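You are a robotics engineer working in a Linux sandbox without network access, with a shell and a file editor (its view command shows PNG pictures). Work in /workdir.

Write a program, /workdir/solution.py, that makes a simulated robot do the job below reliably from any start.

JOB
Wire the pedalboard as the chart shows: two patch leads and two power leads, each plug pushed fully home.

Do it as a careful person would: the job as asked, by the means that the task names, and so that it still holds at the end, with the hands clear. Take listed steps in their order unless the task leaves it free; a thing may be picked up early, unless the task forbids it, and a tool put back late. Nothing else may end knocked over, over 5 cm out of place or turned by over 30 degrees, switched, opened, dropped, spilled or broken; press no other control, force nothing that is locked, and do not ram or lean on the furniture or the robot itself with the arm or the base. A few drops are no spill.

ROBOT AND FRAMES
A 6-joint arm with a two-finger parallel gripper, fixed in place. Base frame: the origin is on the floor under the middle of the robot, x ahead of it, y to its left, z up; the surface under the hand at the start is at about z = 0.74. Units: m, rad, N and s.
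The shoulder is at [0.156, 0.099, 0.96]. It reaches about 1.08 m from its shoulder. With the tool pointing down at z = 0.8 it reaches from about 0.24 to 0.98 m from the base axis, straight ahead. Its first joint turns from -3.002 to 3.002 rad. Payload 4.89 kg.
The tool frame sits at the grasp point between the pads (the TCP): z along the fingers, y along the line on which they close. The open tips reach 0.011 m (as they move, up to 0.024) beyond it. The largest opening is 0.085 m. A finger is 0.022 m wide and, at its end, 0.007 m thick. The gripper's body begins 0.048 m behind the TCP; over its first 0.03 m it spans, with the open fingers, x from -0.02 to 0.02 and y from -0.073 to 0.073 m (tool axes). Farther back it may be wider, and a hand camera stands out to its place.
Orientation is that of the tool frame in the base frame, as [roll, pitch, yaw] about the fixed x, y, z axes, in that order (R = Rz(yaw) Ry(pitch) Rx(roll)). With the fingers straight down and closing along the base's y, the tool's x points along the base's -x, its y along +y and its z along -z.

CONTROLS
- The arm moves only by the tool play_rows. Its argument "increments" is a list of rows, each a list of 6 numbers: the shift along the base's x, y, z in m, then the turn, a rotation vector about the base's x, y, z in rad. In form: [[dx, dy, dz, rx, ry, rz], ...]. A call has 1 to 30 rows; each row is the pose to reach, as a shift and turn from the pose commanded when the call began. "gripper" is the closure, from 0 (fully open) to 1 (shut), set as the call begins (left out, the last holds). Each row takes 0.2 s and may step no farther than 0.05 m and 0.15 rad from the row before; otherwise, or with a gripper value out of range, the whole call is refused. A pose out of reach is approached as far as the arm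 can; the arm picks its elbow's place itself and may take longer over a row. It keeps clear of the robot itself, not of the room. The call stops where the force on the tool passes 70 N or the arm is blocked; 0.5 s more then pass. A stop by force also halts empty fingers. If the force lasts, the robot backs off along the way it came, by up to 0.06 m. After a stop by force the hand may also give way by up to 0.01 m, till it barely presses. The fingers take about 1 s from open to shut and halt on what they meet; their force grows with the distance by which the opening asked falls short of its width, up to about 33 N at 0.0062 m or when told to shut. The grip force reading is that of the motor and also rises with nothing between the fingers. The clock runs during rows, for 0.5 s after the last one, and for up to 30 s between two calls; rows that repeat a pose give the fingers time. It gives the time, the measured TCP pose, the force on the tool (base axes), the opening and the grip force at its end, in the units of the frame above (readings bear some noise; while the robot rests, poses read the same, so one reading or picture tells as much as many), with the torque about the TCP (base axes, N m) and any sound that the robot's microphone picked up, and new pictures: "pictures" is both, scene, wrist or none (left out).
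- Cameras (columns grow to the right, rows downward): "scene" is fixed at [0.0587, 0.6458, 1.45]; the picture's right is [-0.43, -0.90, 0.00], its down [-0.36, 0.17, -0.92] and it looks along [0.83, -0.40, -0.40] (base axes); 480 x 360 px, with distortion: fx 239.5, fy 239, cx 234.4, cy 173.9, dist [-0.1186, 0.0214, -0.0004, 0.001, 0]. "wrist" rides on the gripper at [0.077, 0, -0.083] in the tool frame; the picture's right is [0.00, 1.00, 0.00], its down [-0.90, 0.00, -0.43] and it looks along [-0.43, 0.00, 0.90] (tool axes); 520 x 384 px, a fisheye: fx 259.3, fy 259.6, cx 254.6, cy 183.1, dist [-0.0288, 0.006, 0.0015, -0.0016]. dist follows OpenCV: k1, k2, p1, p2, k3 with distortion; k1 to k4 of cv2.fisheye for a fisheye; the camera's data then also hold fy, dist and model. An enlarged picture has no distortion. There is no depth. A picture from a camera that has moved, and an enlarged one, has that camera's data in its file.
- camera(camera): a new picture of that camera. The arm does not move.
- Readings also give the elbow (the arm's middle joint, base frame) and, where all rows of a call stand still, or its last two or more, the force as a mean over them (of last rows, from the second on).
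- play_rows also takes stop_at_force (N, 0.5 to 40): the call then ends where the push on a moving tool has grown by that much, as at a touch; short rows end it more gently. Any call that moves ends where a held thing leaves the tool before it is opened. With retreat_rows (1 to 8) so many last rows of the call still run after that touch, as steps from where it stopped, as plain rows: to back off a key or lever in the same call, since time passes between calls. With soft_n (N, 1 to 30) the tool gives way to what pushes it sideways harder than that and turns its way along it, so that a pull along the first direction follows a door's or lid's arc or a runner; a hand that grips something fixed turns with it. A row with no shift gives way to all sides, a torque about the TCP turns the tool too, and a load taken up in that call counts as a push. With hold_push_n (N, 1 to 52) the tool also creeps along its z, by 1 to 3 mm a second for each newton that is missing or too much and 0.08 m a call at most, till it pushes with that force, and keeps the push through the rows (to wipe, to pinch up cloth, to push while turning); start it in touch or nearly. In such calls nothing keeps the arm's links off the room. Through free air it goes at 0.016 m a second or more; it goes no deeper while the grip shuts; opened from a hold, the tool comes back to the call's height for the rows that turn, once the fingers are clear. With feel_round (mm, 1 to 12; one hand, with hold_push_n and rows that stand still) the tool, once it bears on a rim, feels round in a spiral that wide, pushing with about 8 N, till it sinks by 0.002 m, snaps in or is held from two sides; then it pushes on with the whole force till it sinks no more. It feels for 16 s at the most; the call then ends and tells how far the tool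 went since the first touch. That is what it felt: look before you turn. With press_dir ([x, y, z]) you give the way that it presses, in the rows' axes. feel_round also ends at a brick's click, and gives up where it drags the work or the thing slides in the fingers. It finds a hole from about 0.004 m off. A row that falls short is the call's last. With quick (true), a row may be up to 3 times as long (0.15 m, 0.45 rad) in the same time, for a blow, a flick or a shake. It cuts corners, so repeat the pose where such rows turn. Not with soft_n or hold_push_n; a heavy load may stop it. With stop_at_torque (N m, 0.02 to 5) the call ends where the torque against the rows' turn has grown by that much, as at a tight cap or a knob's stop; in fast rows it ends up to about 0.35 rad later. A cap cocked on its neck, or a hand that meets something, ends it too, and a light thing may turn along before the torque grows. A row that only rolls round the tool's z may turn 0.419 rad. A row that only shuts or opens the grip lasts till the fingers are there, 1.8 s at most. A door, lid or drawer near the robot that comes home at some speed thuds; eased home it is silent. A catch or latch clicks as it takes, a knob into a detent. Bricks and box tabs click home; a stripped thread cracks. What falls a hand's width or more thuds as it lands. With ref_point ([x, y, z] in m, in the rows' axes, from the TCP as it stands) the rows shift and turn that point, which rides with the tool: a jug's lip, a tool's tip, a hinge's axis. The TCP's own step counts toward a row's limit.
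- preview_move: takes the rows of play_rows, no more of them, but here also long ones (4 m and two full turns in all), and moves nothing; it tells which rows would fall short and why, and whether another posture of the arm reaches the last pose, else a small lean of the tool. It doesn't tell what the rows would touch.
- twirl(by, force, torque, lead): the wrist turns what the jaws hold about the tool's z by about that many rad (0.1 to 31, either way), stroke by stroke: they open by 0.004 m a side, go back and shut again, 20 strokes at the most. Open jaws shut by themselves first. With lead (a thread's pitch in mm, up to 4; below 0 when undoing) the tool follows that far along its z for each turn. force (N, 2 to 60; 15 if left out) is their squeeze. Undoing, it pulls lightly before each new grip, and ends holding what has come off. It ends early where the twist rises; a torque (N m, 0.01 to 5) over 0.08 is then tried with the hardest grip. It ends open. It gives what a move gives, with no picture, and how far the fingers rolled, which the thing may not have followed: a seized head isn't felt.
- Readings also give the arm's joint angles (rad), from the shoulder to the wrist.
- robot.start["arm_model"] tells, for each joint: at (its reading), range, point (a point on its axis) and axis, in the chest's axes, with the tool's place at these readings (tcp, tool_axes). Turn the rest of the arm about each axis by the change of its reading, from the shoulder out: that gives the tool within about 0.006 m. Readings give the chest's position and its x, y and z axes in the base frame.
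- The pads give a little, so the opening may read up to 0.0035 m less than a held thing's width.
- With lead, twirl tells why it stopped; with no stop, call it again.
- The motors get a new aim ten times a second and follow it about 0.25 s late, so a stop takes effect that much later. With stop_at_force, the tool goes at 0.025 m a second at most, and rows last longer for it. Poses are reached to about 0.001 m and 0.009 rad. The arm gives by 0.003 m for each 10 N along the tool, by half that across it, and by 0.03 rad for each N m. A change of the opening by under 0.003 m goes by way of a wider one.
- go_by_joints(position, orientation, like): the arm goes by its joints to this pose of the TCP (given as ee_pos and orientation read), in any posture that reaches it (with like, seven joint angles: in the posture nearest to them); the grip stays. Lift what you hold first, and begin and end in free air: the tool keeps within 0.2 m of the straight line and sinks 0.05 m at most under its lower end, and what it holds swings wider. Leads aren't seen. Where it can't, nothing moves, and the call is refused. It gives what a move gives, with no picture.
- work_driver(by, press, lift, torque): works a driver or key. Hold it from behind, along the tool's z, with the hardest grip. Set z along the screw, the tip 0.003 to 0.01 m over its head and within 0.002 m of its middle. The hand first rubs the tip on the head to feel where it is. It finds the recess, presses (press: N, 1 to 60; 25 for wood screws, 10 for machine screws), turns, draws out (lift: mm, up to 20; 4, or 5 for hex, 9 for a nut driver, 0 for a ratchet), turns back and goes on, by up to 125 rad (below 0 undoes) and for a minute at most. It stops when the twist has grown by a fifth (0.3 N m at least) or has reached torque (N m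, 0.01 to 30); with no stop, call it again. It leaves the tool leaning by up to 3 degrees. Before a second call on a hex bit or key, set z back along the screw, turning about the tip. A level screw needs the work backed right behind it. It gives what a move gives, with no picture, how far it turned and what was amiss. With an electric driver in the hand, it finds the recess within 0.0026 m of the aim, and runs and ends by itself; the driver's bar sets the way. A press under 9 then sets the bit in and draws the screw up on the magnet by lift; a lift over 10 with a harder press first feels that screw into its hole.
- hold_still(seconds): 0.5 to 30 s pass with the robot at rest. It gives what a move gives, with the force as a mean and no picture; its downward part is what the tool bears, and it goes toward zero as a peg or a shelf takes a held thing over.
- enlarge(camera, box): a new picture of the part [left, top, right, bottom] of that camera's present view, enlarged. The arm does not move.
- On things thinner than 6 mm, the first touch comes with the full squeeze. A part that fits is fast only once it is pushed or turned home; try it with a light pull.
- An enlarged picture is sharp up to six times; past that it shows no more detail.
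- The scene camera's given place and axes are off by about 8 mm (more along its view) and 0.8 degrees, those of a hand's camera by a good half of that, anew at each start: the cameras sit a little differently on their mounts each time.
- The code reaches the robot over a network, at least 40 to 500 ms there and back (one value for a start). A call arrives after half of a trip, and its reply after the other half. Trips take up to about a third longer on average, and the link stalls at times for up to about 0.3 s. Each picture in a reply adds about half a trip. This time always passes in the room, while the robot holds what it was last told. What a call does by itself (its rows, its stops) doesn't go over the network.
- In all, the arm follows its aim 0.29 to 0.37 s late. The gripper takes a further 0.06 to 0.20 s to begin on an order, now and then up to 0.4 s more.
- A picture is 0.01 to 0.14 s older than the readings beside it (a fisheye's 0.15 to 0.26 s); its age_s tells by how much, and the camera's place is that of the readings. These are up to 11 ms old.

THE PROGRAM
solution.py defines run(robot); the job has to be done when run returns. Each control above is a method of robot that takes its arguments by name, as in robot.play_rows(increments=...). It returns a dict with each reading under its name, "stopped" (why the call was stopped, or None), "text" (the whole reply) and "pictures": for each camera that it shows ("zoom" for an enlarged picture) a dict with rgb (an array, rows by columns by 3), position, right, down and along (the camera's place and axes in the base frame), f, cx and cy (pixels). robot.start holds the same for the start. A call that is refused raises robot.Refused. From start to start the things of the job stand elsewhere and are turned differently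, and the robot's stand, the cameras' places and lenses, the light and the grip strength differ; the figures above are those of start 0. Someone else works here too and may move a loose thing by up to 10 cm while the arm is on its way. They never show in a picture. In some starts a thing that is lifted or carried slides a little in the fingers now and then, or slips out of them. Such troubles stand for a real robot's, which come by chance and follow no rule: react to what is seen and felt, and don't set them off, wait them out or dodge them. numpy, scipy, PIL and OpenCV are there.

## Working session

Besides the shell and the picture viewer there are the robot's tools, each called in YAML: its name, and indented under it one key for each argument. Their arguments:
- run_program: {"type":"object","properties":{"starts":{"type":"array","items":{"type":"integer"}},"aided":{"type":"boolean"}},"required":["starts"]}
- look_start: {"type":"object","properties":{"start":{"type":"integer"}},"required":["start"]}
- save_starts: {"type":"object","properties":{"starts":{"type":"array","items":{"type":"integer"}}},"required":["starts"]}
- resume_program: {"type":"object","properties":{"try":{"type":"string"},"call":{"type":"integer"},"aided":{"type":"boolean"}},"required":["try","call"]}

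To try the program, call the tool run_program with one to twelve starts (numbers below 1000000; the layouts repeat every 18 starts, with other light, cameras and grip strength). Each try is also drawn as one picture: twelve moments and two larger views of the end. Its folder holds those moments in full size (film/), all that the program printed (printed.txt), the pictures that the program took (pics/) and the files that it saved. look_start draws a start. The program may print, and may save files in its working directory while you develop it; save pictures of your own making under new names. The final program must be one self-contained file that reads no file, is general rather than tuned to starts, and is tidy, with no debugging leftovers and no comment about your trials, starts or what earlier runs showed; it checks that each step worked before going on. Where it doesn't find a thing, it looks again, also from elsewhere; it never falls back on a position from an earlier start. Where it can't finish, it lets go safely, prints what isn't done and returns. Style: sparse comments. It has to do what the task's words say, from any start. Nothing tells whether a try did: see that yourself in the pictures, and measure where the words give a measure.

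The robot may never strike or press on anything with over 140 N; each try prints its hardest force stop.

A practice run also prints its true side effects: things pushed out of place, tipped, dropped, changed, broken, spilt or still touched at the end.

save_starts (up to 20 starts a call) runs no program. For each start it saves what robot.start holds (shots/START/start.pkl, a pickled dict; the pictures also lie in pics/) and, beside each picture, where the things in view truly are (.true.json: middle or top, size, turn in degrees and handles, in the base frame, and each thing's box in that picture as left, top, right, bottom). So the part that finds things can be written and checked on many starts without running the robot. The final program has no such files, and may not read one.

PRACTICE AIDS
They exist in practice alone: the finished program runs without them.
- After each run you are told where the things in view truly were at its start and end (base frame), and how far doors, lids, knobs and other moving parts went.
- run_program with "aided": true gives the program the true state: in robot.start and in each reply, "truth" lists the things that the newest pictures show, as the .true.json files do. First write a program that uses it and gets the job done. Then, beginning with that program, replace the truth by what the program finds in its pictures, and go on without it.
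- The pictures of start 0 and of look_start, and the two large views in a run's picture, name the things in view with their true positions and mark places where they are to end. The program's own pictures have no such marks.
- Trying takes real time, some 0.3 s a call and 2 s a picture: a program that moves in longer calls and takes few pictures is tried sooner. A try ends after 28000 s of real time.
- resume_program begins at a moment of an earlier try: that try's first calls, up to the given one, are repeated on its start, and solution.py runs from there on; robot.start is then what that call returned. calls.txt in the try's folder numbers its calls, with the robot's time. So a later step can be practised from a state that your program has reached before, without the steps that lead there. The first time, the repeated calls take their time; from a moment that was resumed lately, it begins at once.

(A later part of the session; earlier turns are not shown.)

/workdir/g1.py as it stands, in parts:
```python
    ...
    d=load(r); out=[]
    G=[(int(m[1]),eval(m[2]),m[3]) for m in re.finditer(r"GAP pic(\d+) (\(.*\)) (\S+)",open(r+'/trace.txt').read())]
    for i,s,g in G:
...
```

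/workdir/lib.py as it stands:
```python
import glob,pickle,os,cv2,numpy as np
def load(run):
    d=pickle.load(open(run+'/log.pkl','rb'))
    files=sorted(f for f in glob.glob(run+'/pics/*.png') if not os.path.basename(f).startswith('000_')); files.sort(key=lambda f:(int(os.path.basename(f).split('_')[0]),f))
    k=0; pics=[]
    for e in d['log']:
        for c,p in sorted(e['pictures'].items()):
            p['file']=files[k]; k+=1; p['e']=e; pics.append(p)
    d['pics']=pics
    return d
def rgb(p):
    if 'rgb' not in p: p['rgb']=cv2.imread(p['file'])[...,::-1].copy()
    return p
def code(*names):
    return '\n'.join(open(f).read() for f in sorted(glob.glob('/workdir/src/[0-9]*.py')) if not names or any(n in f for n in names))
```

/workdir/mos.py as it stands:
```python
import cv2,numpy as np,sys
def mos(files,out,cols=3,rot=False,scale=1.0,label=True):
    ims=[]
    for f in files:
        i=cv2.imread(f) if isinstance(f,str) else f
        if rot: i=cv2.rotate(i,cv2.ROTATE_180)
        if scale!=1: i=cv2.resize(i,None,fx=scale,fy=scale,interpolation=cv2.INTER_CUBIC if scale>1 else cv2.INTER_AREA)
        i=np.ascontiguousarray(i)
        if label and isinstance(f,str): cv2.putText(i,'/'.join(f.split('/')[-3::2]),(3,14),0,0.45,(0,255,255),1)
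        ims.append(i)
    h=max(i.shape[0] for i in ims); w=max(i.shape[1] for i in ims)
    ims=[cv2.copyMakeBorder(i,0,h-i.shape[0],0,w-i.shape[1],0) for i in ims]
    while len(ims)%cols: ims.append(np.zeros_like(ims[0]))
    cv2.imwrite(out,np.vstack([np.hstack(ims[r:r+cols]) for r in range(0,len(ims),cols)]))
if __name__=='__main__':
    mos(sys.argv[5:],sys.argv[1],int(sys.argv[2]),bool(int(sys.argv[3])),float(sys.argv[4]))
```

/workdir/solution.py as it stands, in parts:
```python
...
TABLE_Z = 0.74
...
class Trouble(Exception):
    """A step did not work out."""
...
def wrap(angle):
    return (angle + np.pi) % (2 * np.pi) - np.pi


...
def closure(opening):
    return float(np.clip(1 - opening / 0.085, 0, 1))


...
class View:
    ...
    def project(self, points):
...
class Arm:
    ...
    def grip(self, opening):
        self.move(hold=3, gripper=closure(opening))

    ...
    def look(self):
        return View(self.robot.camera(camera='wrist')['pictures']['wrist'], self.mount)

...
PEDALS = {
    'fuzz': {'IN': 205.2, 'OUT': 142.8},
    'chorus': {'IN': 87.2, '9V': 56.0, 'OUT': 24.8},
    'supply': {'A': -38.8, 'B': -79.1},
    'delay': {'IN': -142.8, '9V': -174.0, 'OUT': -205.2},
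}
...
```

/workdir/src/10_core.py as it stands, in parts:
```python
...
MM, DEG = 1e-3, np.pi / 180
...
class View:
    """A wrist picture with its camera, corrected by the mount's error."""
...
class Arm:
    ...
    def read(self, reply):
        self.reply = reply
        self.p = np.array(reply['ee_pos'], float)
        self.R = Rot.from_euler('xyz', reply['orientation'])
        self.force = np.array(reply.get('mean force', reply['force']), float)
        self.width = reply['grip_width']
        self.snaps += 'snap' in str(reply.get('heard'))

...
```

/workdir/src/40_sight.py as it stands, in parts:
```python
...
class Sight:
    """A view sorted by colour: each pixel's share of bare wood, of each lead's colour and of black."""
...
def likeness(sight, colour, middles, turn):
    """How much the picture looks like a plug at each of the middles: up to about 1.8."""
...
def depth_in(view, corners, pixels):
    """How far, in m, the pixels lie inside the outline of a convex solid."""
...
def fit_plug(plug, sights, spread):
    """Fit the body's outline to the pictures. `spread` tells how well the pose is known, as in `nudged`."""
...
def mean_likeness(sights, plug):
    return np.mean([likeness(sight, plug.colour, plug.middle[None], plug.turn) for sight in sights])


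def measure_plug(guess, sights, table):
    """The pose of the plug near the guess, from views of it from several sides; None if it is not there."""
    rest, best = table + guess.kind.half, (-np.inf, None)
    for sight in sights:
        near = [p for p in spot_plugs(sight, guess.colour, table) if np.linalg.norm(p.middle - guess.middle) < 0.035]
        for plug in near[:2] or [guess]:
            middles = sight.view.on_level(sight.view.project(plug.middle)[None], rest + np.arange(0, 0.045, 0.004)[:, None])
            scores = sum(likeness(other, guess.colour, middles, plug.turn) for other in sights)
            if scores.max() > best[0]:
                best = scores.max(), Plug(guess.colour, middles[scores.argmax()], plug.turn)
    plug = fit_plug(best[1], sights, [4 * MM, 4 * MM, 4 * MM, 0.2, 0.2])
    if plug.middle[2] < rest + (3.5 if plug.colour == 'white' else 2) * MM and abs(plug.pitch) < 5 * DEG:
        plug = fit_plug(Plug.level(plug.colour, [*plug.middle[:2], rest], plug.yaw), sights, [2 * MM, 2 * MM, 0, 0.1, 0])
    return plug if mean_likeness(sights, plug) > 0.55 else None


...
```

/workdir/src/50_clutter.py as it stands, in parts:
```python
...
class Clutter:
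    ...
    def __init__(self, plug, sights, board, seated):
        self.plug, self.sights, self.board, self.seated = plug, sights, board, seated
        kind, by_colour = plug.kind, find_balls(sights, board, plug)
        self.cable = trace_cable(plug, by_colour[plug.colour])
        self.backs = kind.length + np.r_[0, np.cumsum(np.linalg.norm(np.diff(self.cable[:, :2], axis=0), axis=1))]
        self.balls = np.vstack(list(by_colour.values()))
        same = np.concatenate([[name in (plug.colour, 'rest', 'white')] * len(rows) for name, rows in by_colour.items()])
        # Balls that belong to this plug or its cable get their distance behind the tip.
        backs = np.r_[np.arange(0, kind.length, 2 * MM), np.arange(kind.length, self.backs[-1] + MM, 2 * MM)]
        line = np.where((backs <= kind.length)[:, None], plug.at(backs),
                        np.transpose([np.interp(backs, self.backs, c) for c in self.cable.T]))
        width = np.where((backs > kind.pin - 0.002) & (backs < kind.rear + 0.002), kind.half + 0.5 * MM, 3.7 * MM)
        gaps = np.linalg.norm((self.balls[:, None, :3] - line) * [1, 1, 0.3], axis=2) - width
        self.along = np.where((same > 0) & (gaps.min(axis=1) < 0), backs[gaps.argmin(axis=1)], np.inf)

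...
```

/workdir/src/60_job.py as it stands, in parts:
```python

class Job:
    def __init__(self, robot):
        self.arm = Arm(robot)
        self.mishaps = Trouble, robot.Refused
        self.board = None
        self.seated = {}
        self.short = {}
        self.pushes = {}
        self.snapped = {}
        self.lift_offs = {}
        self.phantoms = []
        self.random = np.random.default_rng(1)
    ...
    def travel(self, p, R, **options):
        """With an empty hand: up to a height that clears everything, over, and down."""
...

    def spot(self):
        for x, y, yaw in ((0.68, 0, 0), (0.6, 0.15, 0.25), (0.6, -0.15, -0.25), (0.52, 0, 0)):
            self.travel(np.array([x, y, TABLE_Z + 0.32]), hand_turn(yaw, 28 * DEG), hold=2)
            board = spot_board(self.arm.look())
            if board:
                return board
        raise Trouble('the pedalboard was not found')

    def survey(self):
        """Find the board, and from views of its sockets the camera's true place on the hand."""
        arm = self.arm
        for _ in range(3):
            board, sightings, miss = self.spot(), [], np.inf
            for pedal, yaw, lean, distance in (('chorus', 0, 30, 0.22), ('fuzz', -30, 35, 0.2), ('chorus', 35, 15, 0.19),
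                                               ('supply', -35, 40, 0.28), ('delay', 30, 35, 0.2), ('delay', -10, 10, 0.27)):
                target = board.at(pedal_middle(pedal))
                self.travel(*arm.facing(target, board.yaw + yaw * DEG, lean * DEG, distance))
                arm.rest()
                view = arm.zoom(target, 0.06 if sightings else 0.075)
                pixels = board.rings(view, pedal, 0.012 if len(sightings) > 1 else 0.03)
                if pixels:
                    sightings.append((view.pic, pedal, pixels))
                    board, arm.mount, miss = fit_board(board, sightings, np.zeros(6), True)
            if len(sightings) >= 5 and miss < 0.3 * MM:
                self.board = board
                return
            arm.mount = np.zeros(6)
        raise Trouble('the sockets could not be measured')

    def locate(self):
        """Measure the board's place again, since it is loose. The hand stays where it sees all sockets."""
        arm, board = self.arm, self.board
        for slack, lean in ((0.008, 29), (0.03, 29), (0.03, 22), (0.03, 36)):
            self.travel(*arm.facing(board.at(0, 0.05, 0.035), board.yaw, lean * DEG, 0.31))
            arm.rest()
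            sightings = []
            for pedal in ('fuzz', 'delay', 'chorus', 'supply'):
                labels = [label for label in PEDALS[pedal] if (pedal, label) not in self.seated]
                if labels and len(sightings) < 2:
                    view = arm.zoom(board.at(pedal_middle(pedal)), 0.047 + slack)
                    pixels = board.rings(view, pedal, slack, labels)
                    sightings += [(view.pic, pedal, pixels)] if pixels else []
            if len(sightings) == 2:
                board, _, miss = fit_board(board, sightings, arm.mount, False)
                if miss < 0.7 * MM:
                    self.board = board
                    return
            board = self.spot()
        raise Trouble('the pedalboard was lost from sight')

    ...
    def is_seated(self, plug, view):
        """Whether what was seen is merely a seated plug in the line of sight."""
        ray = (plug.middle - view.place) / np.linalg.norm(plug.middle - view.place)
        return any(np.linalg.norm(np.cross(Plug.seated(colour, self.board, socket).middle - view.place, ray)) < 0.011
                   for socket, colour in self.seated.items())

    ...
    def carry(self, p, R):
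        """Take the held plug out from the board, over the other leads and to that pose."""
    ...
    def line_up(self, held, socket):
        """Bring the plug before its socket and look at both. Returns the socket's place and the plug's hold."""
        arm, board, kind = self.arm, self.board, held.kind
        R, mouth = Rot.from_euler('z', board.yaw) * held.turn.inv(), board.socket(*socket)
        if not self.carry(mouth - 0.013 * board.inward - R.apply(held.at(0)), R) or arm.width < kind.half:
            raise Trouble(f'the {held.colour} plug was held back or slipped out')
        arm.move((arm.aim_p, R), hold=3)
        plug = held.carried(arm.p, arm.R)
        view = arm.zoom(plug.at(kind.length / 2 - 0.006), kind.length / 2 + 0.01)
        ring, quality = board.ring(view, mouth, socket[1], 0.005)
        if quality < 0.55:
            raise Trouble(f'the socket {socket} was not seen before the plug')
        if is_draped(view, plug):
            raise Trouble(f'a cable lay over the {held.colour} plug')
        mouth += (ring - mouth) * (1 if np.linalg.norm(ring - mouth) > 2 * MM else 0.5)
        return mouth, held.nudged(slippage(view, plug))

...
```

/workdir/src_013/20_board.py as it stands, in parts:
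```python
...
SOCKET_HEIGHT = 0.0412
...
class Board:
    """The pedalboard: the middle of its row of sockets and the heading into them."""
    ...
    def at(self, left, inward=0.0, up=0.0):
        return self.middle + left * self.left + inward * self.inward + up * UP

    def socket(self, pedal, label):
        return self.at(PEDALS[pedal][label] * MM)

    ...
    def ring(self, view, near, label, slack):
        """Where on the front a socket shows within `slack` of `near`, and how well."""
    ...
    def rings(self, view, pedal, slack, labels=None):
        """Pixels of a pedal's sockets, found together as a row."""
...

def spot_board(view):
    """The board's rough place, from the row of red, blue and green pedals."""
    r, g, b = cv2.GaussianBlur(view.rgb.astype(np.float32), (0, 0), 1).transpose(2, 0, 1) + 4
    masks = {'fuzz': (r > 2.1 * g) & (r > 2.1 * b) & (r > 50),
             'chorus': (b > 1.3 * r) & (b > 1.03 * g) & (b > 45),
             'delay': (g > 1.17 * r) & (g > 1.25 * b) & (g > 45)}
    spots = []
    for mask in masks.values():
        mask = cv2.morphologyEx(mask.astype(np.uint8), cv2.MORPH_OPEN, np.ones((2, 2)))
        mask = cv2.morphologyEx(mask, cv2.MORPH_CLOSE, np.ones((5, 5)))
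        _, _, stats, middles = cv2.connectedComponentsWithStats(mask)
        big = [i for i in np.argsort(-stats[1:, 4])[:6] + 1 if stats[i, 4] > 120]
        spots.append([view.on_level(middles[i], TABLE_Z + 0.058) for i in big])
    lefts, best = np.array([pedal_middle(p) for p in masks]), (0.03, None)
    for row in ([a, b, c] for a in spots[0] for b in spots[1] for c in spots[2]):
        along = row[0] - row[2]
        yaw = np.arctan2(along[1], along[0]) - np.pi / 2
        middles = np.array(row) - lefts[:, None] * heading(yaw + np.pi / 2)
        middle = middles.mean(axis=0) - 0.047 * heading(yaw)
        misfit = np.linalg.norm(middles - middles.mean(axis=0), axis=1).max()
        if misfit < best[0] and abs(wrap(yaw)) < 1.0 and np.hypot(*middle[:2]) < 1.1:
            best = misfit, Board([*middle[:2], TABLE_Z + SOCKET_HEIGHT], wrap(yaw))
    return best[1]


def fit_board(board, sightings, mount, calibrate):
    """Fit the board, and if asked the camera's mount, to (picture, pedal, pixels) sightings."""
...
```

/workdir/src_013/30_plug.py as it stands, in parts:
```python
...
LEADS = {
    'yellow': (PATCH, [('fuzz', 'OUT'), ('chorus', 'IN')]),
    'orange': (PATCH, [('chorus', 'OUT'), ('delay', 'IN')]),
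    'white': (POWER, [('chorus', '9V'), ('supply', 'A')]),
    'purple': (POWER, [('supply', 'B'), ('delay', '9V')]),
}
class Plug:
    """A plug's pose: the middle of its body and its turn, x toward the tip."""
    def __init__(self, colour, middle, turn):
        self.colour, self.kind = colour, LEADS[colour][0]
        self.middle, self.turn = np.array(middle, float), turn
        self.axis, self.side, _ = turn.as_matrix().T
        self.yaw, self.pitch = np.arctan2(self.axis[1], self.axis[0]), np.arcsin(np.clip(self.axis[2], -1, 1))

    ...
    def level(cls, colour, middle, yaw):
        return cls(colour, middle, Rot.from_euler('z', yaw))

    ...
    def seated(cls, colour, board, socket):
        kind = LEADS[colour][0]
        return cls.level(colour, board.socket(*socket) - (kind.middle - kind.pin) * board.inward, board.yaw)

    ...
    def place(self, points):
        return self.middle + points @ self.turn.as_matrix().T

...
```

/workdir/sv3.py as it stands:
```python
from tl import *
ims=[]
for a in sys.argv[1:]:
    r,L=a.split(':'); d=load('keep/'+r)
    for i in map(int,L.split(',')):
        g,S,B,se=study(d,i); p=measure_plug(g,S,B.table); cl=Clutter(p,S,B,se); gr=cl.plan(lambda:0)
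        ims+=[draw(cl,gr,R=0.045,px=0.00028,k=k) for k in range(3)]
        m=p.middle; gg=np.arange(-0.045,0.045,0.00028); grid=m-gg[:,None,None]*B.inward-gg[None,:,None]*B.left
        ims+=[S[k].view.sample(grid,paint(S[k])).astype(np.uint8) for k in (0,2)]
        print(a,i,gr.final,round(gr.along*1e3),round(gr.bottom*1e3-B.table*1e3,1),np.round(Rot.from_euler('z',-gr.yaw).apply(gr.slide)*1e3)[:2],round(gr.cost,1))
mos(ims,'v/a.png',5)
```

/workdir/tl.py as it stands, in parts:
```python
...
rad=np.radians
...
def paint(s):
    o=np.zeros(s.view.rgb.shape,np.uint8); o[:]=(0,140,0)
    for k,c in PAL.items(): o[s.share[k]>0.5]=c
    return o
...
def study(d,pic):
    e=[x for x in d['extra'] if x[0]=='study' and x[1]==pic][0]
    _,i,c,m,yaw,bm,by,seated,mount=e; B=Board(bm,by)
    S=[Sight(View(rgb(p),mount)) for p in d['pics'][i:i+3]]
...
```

View /workdir/v/a.png

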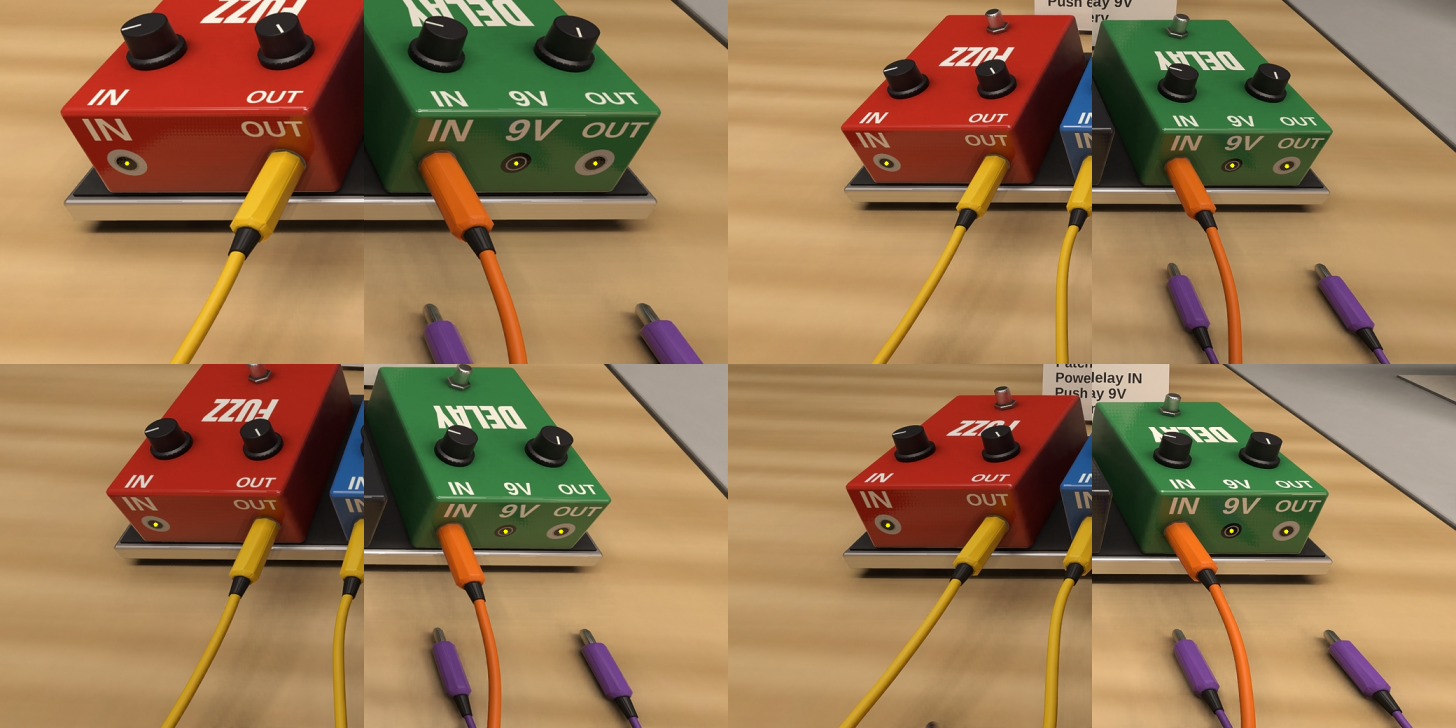

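```bash
cd /workdir; cat > l2.py <<'E'
from tl import *
import re,sys
for r in sorted(sum([glob.glob(p) for p in sys.argv[1:]],[])):
    d=load(r); m=[e for e in d['extra'] if e[0]=='mount'][0]; B=Board(m[2],m[3]); out=[]
    idx=[i for i,p in enumerate(d['pics']) if p['e']['where'][1]=='locate' and p['e']['call']=='enlarge']
    for i in idx[0:6:2]+idx[-2:-1]:
        S=[]
        for k,(ped,labels) in enumerate((('fuzz',['IN']),('delay',['OUT']))):
            p=rgb(d['pics'][i+k]); v=View(p,m[1]); S.append((p,ped,B.rings(v,ped,0.008,labels)))
        if all(s[2] for s in S): out.append(round(fit_board(B,S,m[1],False)[2]*1e3,2))
    E=np.array([eval(x) for x in re.findall(r'^STUDY.*z[56]\.[67] .*err(\[.*?\])',open(r+'/trace.txt').read(),re.M)])
    print(r[5:],out,'z',round(B.middle[2]*1e3,1),(m[1]*1e3).round(1),np.median(E,0).round(1))
E
python3 l2.py 'keep/01[56]_*' 2>&1 | cut -c1-150
```

```text
015_start18 [np.float64(0.43), np.float64(0.29), np.float64(0.36), np.float64(0.39)] z 781.5 [ 6.2 -3.9  0.2 -3.6 -3.4  1.4] [-0.9 -0.6  0. ]
015_start19 [np.float64(0.41), np.float64(0.57), np.float64(0.37), np.float64(0.52)] z 781.2 [-0.3 -3.7  4.5 -1.4  4.2  3.6] [-1.5  0.  -0.3]
015_start20 [np.float64(0.55), np.float64(0.44), np.float64(0.43), np.float64(0.5)] z 781.3 [-0.6  1.8  6.4 -4.7  3.6 -3.3] [-0.8 -0.5 -0.2]
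015_start22 [np.float64(0.32), np.float64(0.45), np.float64(0.59), np.float64(0.4)] z 781.4 [-1.4 -2.7  0.6 -7.7  3.6  1.2] [-0.8  0.2 -0.2]
015_start23 [np.float64(0.43), np.float64(0.31), np.float64(0.52), np.float64(0.45)] z 781.3 [-1.1 -1.2 -0.2  5.2  9.7  1.3] [-1.4 -0.8 -0.2]
015_start25 [np.float64(0.49), np.float64(0.43), np.float64(0.37), np.float64(0.35)] z 781.8 [ 2.2  4.  -7.3 -1.  -3.9 -2.4] [-1.5  0.8  0.2]
015_start30 [np.float64(0.41), np.float64(0.36), np.float64(0.42), np.float64(0.38)] z 781.3 [ 2.3 -2.   2.8 -5.7  0.8 -5.9] [-0.6  0.2 -0.3]
015_start33 [np.float64(0.3), np.float64(0.4), np.float64(0.32), np.float64(0.33)] z 781.1 [-3.  -2.5 -2.6 -2.  -0.2 -0.9] [-1.7 -0.1 -0.4]
015_start34 [np.float64(0.5), np.float64(0.33), np.float64(0.4), np.float64(0.39)] z 781.1 [ 1.  -2.9 -3.9  0.9  3.9  2.6] [-1.3 -0.8 -0.5]
015_start39 [np.float64(0.4), np.float64(0.55), np.float64(0.46), np.float64(0.59)] z 781.2 [-6.2  0.5 -3.8  2.6  8.9  2.9] [-0.6 -0.1 -0.4]
016_start24 [np.float64(0.37), np.float64(0.48), np.float64(0.36), np.float64(0.49)] z 781.1 [ 2.1 -4.5  8.   2.3 -6.6  2. ] [-1.1  1.1 -0.5]
016_start26 [np.float64(0.47), np.float64(0.5), np.float64(0.67), np.float64(0.39)] z 781.5 [ 4.7 -1.3  1.4  3.9  1.   4.2] [-1.5 -0.7 -0.4]
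016_start27 [np.float64(0.45), np.float64(0.47), np.float64(0.29), np.float64(0.43)] z 781.2 [-3.2 -4.6 -2.3 -6.3 -3.3 -1.4] [-0.6 -0.1 -0.4]
016_start28 [np.float64(0.35), np.float64(0.37), np.float64(0.38), np.float64(0.51)] z 781.5 [ 0.9 -1.7 -1.7 -0.   3.7  4.5] [-1.4  0.2 -0. ]
016_start29 [np.float64(0.36), np.float64(0.48), np.float64(0.39), np.float64(0.47)] z 781.3 [-0.9  4.2 -1.6  2.1 -1.1  7.5] [-1.  -0.3 -0.2]
016_start31 [np.float64(0.23), np.float64(0.19), np.float64(0.43), np.float64(0.34)] z 781.2 [ 2.2 -0.4  8.1  2.3  0.6  1.3] [-0.6  1.  -0.4]
016_start32 [np.float64(0.52), np.float64(0.5), np.float64(0.28), np.float64(0.53)] z 781.5 [ -6.3  -1.6 -15.6  -3.9   1.7  -3.1] [-0.9  1.1 -0. ]
016_start38 [np.float64(0.21), np.float64(0.4), np.float64(0.24), np.float64(0.36)] z 781.4 [ 2.2 -0.7 -5.5  1.2 -0.1 14. ] [-1.6  0.  -0.2]
016_start41 [np.float64(0.5), np.float64(0.39), np.float64(0.66), np.float64(0.44)] z 781.3 [-0.3 -0.1  4.2 -4.5 -5.7  1.4] [-0.7 -0.1 -0.2]
016_start59 [np.float64(0.39), np.float64(0.46), np.float64(0.35), np.float64(0.39)] z 781.1 [ 1.9  1.4 -4.8 -3.7 -5.   5. ] [-1.3 -0.3 -0.4]
```

```bash
cd /workdir; cat > m1.py <<'E'
from tl import *
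import re,sys
Q={k:[] for k in ('survey','nsight','gapscore','gapout','ring','takelike','takemove','studylike','find')}
for r in sorted(sum([glob.glob(p) for p in sys.argv[1:]],[])):
    d=load(r); m=[e for e in d['extra'] if e[0]=='mount'][0]; B0=Board(m[2],m[3]); tr=open(r+'/trace.txt').read(); n=r[5:]
    S=[]
    idx=[i for i,p in enumerate(d['pics']) if p['e']['where'][1]=='survey' and p['e']['call']=='enlarge']
    for i,ped in zip(idx[-6:],('chorus','fuzz','chorus','supply','delay','delay')):
        p=rgb(d['pics'][i]); px=B0.rings(View(p,m[1]),ped,0.012)
        if px: S.append((p,ped,px))
    Q['survey'].append((-fit_board(B0,S,np.zeros(6),True)[2]*1e3,n)); Q['nsight'].append((len(S)-10*(len(idx)>6),n))
    B=B0
    for l in tr.split('\n'):
        if l.startswith('locate'): v=eval(l[7:l.index(']')+1]); B=Board(B0.middle+np.array(v)*MM,B0.yaw+rad(float(l.split()[-1])))
        if l.startswith('GAP'):
            x=re.match(r"GAP pic(\d+) (\(.*\))",l); s=eval(x[2]); c=[c for c in LEADS if s in LEADS[c][1]][0]; plug=Plug.seated(c,B,s)
            sight=Sight(View(rgb(d['pics'][int(x[1])]),m[1])); outs=np.arange(0,plug.kind.pin+MM,MM)
            sc=likeness(sight,c,plug.middle-outs[:,None]*plug.axis,plug.turn); Q['gapscore'].append((sc.max(),n,x[1],c)); Q['gapout'].append((sc[0]-sc.max(),n,x[1],c))
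        if l.startswith('LINEUP'):
            x=re.match(r"LINEUP pic(\d+) (\(.*\)) ring",l); s=eval(x[2]); Q['ring'].append((B.ring(View(rgb(d['pics'][int(x[1])]),m[1]),B.socket(*s),s[1],.005)[1],n,x[1]))
        if l.startswith('STUDY'): Q['studylike'].append((float(re.search(r'like (\S+)',l)[1]),n,l.split()[1]))
        if l.startswith('FIND'): Q['find']+=[(float(x),n,l.split()[1]) for x in re.findall(r' s(\d\.\d)\)',l)]
for k,v in Q.items():
    if v: v.sort(); print(k,len(v),'median',round(v[len(v)//2][0],2),[(round(float(x[0]),2),*x[1:]) for x in v[:6]])
E
python3 m1.py 'keep/01[356]_*'
```

```text
survey 30 median -0.08 [(-0.15, '016_start28'), (-0.12, '013_start15'), (-0.12, '015_start39'), (-0.12, '013_start13'), (-0.12, '013_start14'), (-0.11, '013_start21')]
nsight 30 median 6 [(6.0, '013_start10'), (6.0, '013_start11'), (6.0, '013_start12'), (6.0, '013_start13'), (6.0, '013_start14'), (6.0, '013_start15')]
gapscore 494 median 1.23 [(0.76, '015_start25', '34', 'orange'), (0.8, '015_start25', '104', 'orange'), (0.84, '013_start7', '33', 'orange'), (0.86, '016_start27', '33', 'orange'), (0.87, '015_start30', '26', 'yellow'), (0.88, '015_start34', '35', 'orange')]
gapout 494 median 0.0 [(-0.12, '015_start20', '87', 'white'), (-0.1, '013_start15', '90', 'white'), (-0.08, '013_start21', '117', 'white'), (-0.07, '015_start23', '225', 'white'), (-0.04, '015_start20', '24', 'yellow'), (-0.03, '015_start30', '102', 'purple')]
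ring 241 median 0.91 [(0.62, '015_start18', '82'), (0.71, '016_start32', '13'), (0.71, '015_start18', '64'), (0.74, '015_start23', '222'), (0.76, '016_start26', '107'), (0.78, '015_start20', '69')]
studylike 287 median 1.38 [(0.64, '015_start23', 'pic95'), (0.68, '016_start31', 'pic47'), (0.81, '015_start23', 'pic85'), (0.82, '015_start23', 'pic55'), (0.87, '015_start23', 'pic75'), (0.88, '013_start17', 'pic61')]
find 428 median 1.4 [(0.8, '015_start23', 'pic217'), (0.9, '015_start23', 'pic203'), (1.1, '013_start10', 'pic75'), (1.1, '013_start11', 'pic46'), (1.1, '013_start12', 'pic68'), (1.1, '013_start12', 'pic90')]
```

```bash
cd /workdir; grep -E 'pic82 |pic64 ' keep/015_start18/trace.txt | grep LINEUP; grep -E 'LINEUP pic13 ' keep/016_start32/trace.txt; grep 'STUDY pic47' keep/016_start31/trace.txt; python3 - <<'E'
from tl import *
a=load('keep/015_start18'); b=load('keep/016_start32'); c=load('keep/016_start31')
g,S,B,se=study(c,47)
mos([a['pics'][82]['file'],a['pics'][64]['file'],b['pics'][13]['file']]+[s.view.rgb[130:390,130:390,::-1].repeat(2,0).repeat(2,1) for s in S]+[paint(s)[130:390,130:390].repeat(2,0).repeat(2,1) for s in S],'v/a.png',3,rot=True,scale=.65)
E
```

```text
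LINEUP pic64 ('supply', 'A') ring [0.0, 0.4, 0.3] slip -0.5 -0.0 err[-0.0, 0.5, -0.1] -0.5 tilt90 w 0.0112
LINEUP pic82 ('supply', 'B') ring [0.0, 0.5, 0.3] slip 0.2 -0.0 err[0.3, -0.2, -0.4] 0.4 tilt90 w 0.0113
LINEUP pic13 ('chorus', 'IN') ring [0.0, 0.2, 0.3] slip [0.4, -0.0] -0.0 err[-0.8, 0.2, 0.2] -0.3 tilt90 w 0.0132
STUDY pic47 white(l10 d80 z5.6 yaw29 pit0 s0.0) err[-0.5, 1.3, -0.4] 0.1 tilt90 like 0.68 trace 1 balls 647
```

View /workdir/v/a.png

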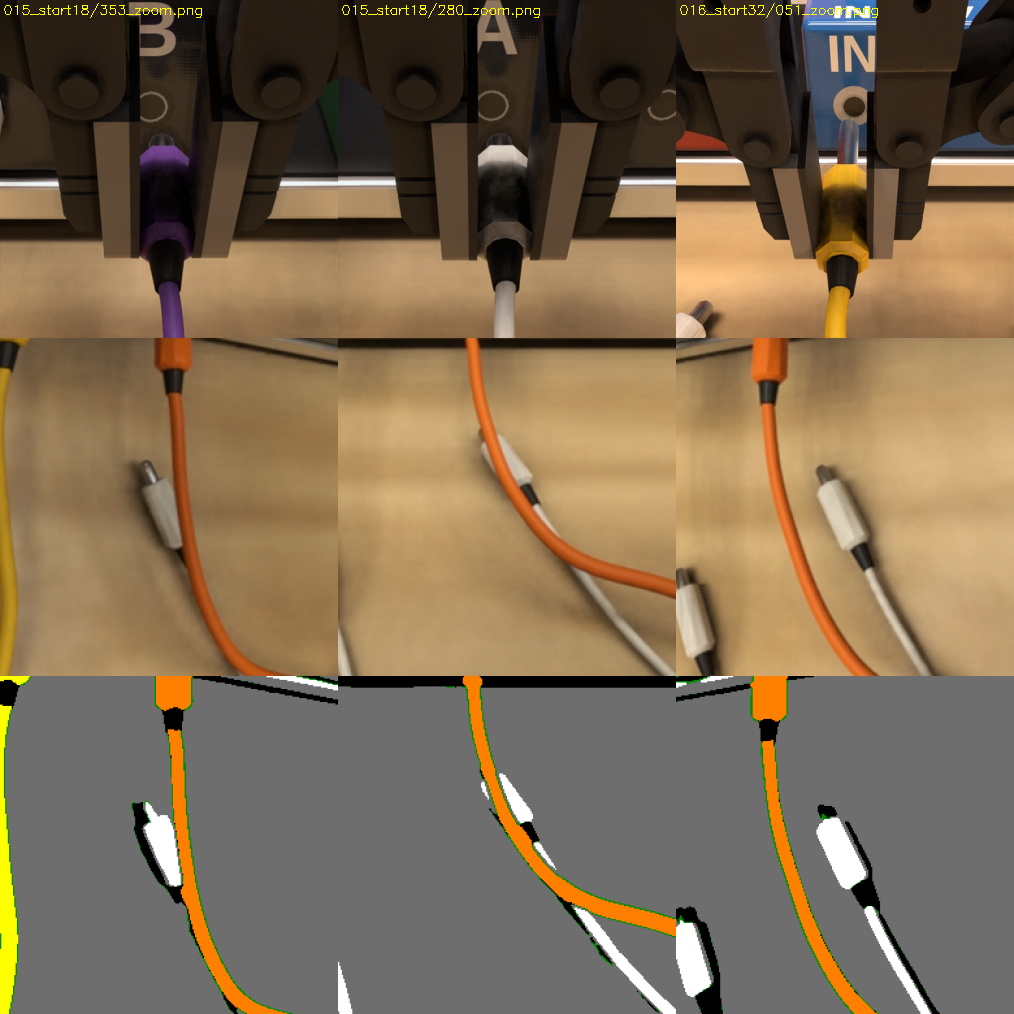

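```bash
cd /workdir; python3 - <<'E'
def sub(f, a, b):
    s=open(f).read(); assert s.count(a)==1,(f,a,s.count(a)); open(f,'w').write(s.replace(a,b))
J='src/60_job.py'; S='src/40_sight.py'
sub(J,'if miss < 0.7 * MM:','if miss < 1.5 * MM:')
sub(J,'miss < 0.3 * MM:','miss < 0.35 * MM:')
sub(J,'''            board = self.spot()
        raise Trouble('the pedalboard was lost''','''            board = self.spot(self.board.middle[2])
        raise Trouble('the pedalboard was lost''')
sub(J,'''    def spot(self):
''','''    def spot(self, height=TABLE_Z + SOCKET_HEIGHT):
''')
sub(J,'board = spot_board(self.arm.look())','board = spot_board(self.arm.look(), height)')
sub('src/20_board.py','def spot_board(view):','def spot_board(view, height):')
sub('src/20_board.py','Board([*middle[:2], TABLE_Z + SOCKET_HEIGHT], wrap(yaw))','Board([*middle[:2], height], wrap(yaw))')
sub(J,'''        if not self.carry(mouth - 0.013 * board.inward - R.apply(held.at(0)), R) or arm.width < kind.half:
''','''        # A camera that sits off the hand's middle sees the socket between the fingers only from a little aside.
        tip = mouth - 0.013 * board.inward + R.apply([0, 0.4 * arm.mount[0], 0])
        if not self.carry(tip - R.apply(held.at(0)), R) or arm.width < kind.half:
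''')
sub(J,'''        if quality < 0.55:
            raise Trouble(f'the socket''','''        off = np.linalg.norm(ring - mouth)
        if quality < (0.35 if off < 1.2 * MM else 0.55):
            raise Trouble(f'the socket''')
sub(J,'''        mouth += (ring - mouth) * (1 if np.linalg.norm(ring - mouth) > 2 * MM else 0.5)
''','''        mouth += (ring - mouth) * (1 if off > 2 * MM else 0.5)
''')
sub(S,'mean_likeness(sights, plug) > 0.55','mean_likeness(sights, plug) > 0.45')
E
./build.sh final; awk 'length>120{print FILENAME":"FNR": "$0}' src/[1-9]0_*.py; python3 -m pyflakes solution.py 2>&1 | head
```

```text
1218 solution.py
src/40_sight.py:104:             least, most, boot = (depth_in(view, trial.place(part), pixels) for part in (lit, parts['body'], parts['boot']))
src/40_sight.py:138:             middles = sight.view.on_level(sight.view.project(plug.middle)[None], rest + np.arange(0, 0.045, 0.004)[:, None])
src/40_sight.py:144:         plug = fit_plug(Plug.level(plug.colour, [*plug.middle[:2], rest], plug.yaw), sights, [2 * MM, 2 * MM, 0, 0.1, 0])
src/50_clutter.py:22:         under = (np.abs(left - PEDALS[pedal][label] * MM) < kind.half + 0.003) & (inward > kind.pin - kind.length - 0.008)
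src/50_clutter.py:75:     solid = before(0.006) & (read(cv2.erode(sight.share['wood'], np.ones((2, 2))) for sight in sights) < 0.6).all(axis=0)
src/50_clutter.py:140:         same = np.concatenate([[name in (plug.colour, 'rest', 'white')] * len(rows) for name, rows in by_colour.items()])
src/60_job.py:73:             for pedal, yaw, lean, distance in (('chorus', 0, 30, 0.22), ('fuzz', -30, 35, 0.2), ('chorus', 35, 15, 0.19),
src/60_job.py:74:                                                ('supply', -35, 40, 0.28), ('delay', 30, 35, 0.2), ('delay', -10, 10, 0.27)):
src/60_job.py:128:                 aside, inward = abs((plug.middle - board.middle) @ board.left), (plug.middle - board.middle) @ board.inward
src/60_job.py:130:                 if not self.is_seated(plug, sight.view) and all(np.linalg.norm(plug.middle - p) > 0.02 for p in self.phantoms):
src/60_job.py:171:         self.travel(grip.p + grip.entry + level(self.board.table + 0.055), grip.R, hold=3, gripper=closure(grip.opening))
python3.13: No module named pyflakes
```

```bash
cd /workdir; python3 - <<'E'
def sub(f, a, b):
    s=open(f).read(); assert s.count(a)==1,(f,a,s.count(a)); open(f,'w').write(s.replace(a,b))
J='src/60_job.py'; S='src/40_sight.py'; C='src/50_clutter.py'
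sub(S,'''            least, most, boot = (depth_in(view, trial.place(part), pixels) for part in (lit, parts['body'], parts['boot']))
''','''            least, most, boot = (depth_in(view, trial.place(part), pixels)
                                 for part in (lit, parts['body'], parts['boot']))
''')
sub(S,'''    rest, best = table + guess.kind.half, (-np.inf, None)
''','''    rest, best = table + guess.kind.half, (-np.inf, None)
    levels = rest + np.arange(0, 0.045, 0.004)[:, None]
''')
sub(S,'''sight.view.project(plug.middle)[None], rest + np.arange(0, 0.045, 0.004)[:, None])''','''sight.view.project(plug.middle)[None], levels)''')
sub(S,'''        plug = fit_plug(Plug.level(plug.colour, [*plug.middle[:2], rest], plug.yaw), sights, [2 * MM, 2 * MM, 0, 0.1, 0])
''','''        lying = Plug.level(plug.colour, [*plug.middle[:2], rest], plug.yaw)
        plug = fit_plug(lying, sights, [2 * MM, 2 * MM, 0, 0.1, 0])
''')
sub(C,'''        under = (np.abs(left - PEDALS[pedal][label] * MM) < kind.half + 0.003) & (inward > kind.pin - kind.length - 0.008)
''','''        aside = np.abs(left - PEDALS[pedal][label] * MM)
        under = (aside < kind.half + 0.003) & (inward > kind.pin - kind.length - 0.008)
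''')
sub(C,'''    solid = before(0.006) & (read(cv2.erode(sight.share['wood'], np.ones((2, 2))) for sight in sights) < 0.6).all(axis=0)
''','''    wood = read(cv2.erode(sight.share['wood'], np.ones((2, 2))) for sight in sights)
    solid = before(0.006) & (wood < 0.6).all(axis=0)
''')
sub(C,'''        same = np.concatenate([[name in (plug.colour, 'rest', 'white')] * len(rows) for name, rows in by_colour.items()])
''','''        same = np.concatenate([np.full(len(rows), name in (plug.colour, 'rest', 'white'))
                               for name, rows in by_colour.items()])
''')
sub(C,'np.where((same > 0) & (gaps','np.where(same & (gaps')
sub(J,'''

class Job:
''','''

# Views for the survey: the pedal, the hand's yaw and lean in degrees, and the camera's distance.
SURVEY = (('chorus', 0, 30, 0.22), ('fuzz', -30, 35, 0.2), ('chorus', 35, 15, 0.19),
          ('supply', -35, 40, 0.28), ('delay', 30, 35, 0.2), ('delay', -10, 10, 0.27))


class Job:
''')
sub(J,'''            for pedal, yaw, lean, distance in (('chorus', 0, 30, 0.22), ('fuzz', -30, 35, 0.2), ('chorus', 35, 15, 0.19),
                                               ('supply', -35, 40, 0.28), ('delay', 30, 35, 0.2), ('delay', -10, 10, 0.27)):
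''','''            for pedal, yaw, lean, distance in SURVEY:
''')
sub(J,'''                aside, inward = abs((plug.middle - board.middle) @ board.left), (plug.middle - board.middle) @ board.inward
                plug.score -= 0.3 * (aside > 0.42) + 0.6 * (aside < 0.26 and inward > 0)
                if not self.is_seated(plug, sight.view) and all(np.linalg.norm(plug.middle - p) > 0.02 for p in self.phantoms):
                    found.append(plug)
''','''                offset = plug.middle - board.middle
                aside, behind = abs(offset @ board.left), offset @ board.inward > 0
                plug.score -= 0.3 * (aside > 0.42) + 0.6 * (aside < 0.26 and behind)
                phantom = any(np.linalg.norm(plug.middle - p) < 0.02 for p in self.phantoms)
                if not phantom and not self.is_seated(plug, sight.view):
                    found.append(plug)
''')
sub(J,'''        self.travel(grip.p + grip.entry + level(self.board.table + 0.055), grip.R, hold=3, gripper=closure(grip.opening))
''','''        hover = grip.p + grip.entry + level(self.board.table + 0.055)
        self.travel(hover, grip.R, hold=3, gripper=closure(grip.opening))
''')
sub('src/30_plug.py','''        self.middle, self.turn = np.array(middle, float), turn
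''','''        self.middle, self.turn, self.score = np.array(middle, float), turn, 0.0
''')
E
./build.sh final; awk 'length>120{print FILENAME":"FNR": "$0}' src/[1-9]0_*.py; python3 - <<'E'
import ast,re
s=open('/workdir/solution.py').read(); t=ast.parse(s)
names=[n.name for n in ast.walk(t) if isinstance(n,(ast.FunctionDef,ast.ClassDef))]+[x.id for n in t.body if isinstance(n,ast.Assign) for y in n.targets for x in ast.walk(y) if isinstance(x,ast.Name)]+[n.attr for n in ast.walk(t) if isinstance(n,ast.Attribute) and isinstance(n.ctx,ast.Store)]
print('unused',[n for n in set(names) if len(re.findall(r'\b'+n+r'\b',s))<2])
st={n.attr for n in ast.walk(t) if isinstance(n,ast.Attribute) and isinstance(n.ctx,ast.Store)}; ld={n.attr for n in ast.walk(t) if isinstance(n,ast.Attribute) and isinstance(n.ctx,ast.Load)}
print('never read',st-ld)
for f in ast.walk(t):
    if isinstance(f,ast.FunctionDef):
        a={n.id for n in ast.walk(f) if isinstance(n,ast.Name) and isinstance(n.ctx,ast.Store)}|{x.arg for x in f.args.args}; b={n.id for n in ast.walk(f) if isinstance(n,ast.Name) and isinstance(n.ctx,ast.Load)}
        if a-b-{'_','self'}: print(f.name,a-b-{'_','self'})
E
python3 sv3.py 015_start23:9 016_start31:47; grep -n '#' solution.py
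```

```text
1231 solution.py
unused ['run', 'tool_R']
never read {'lean', 'tool_R'}
attempt {'sockets'}
015_start23:9 9 False 47 5.4 [-35.  35.] 11.0
016_start31:47 47 True 24 0.8 [0. 0.] 1.9
129:            # The joints move in coarse steps, so the commanded pose is known only as a mean of readings.
164:# Sockets along the pedals' common front, in mm to the left of the board's middle.
332:# The chart: each lead's make and its two sockets, from left to right.
377:# Colours as multiples of the wooden table's red, green and blue.
472:    # Only the upper faces of a white body are sure to show; the others may pass for its shadow.
546:    # From the hand's camera, a plug that has sunk looks like one that has slid back.
565:# The hand's outline in mm: height over the fingertips, half its depth, and its width beyond a pad.
646:            # What is left unexplained may be hidden in one view, or in two where it hugs the plug.
705:        # Balls that belong to this plug or its cable get their distance behind the tip.
762:            # A plug follows its cable only lengthwise.
776:                # A hanging cable, once met, is pushed along for the rest of the way.
783:                # Let go of, a lead springs back part of the way.
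829:# Views for the survey: the pedal, the hand's yaw and lean in degrees, and the camera's distance.
1059:        # A camera that sits off the hand's middle sees the socket between the fingers only from a little aside.
```

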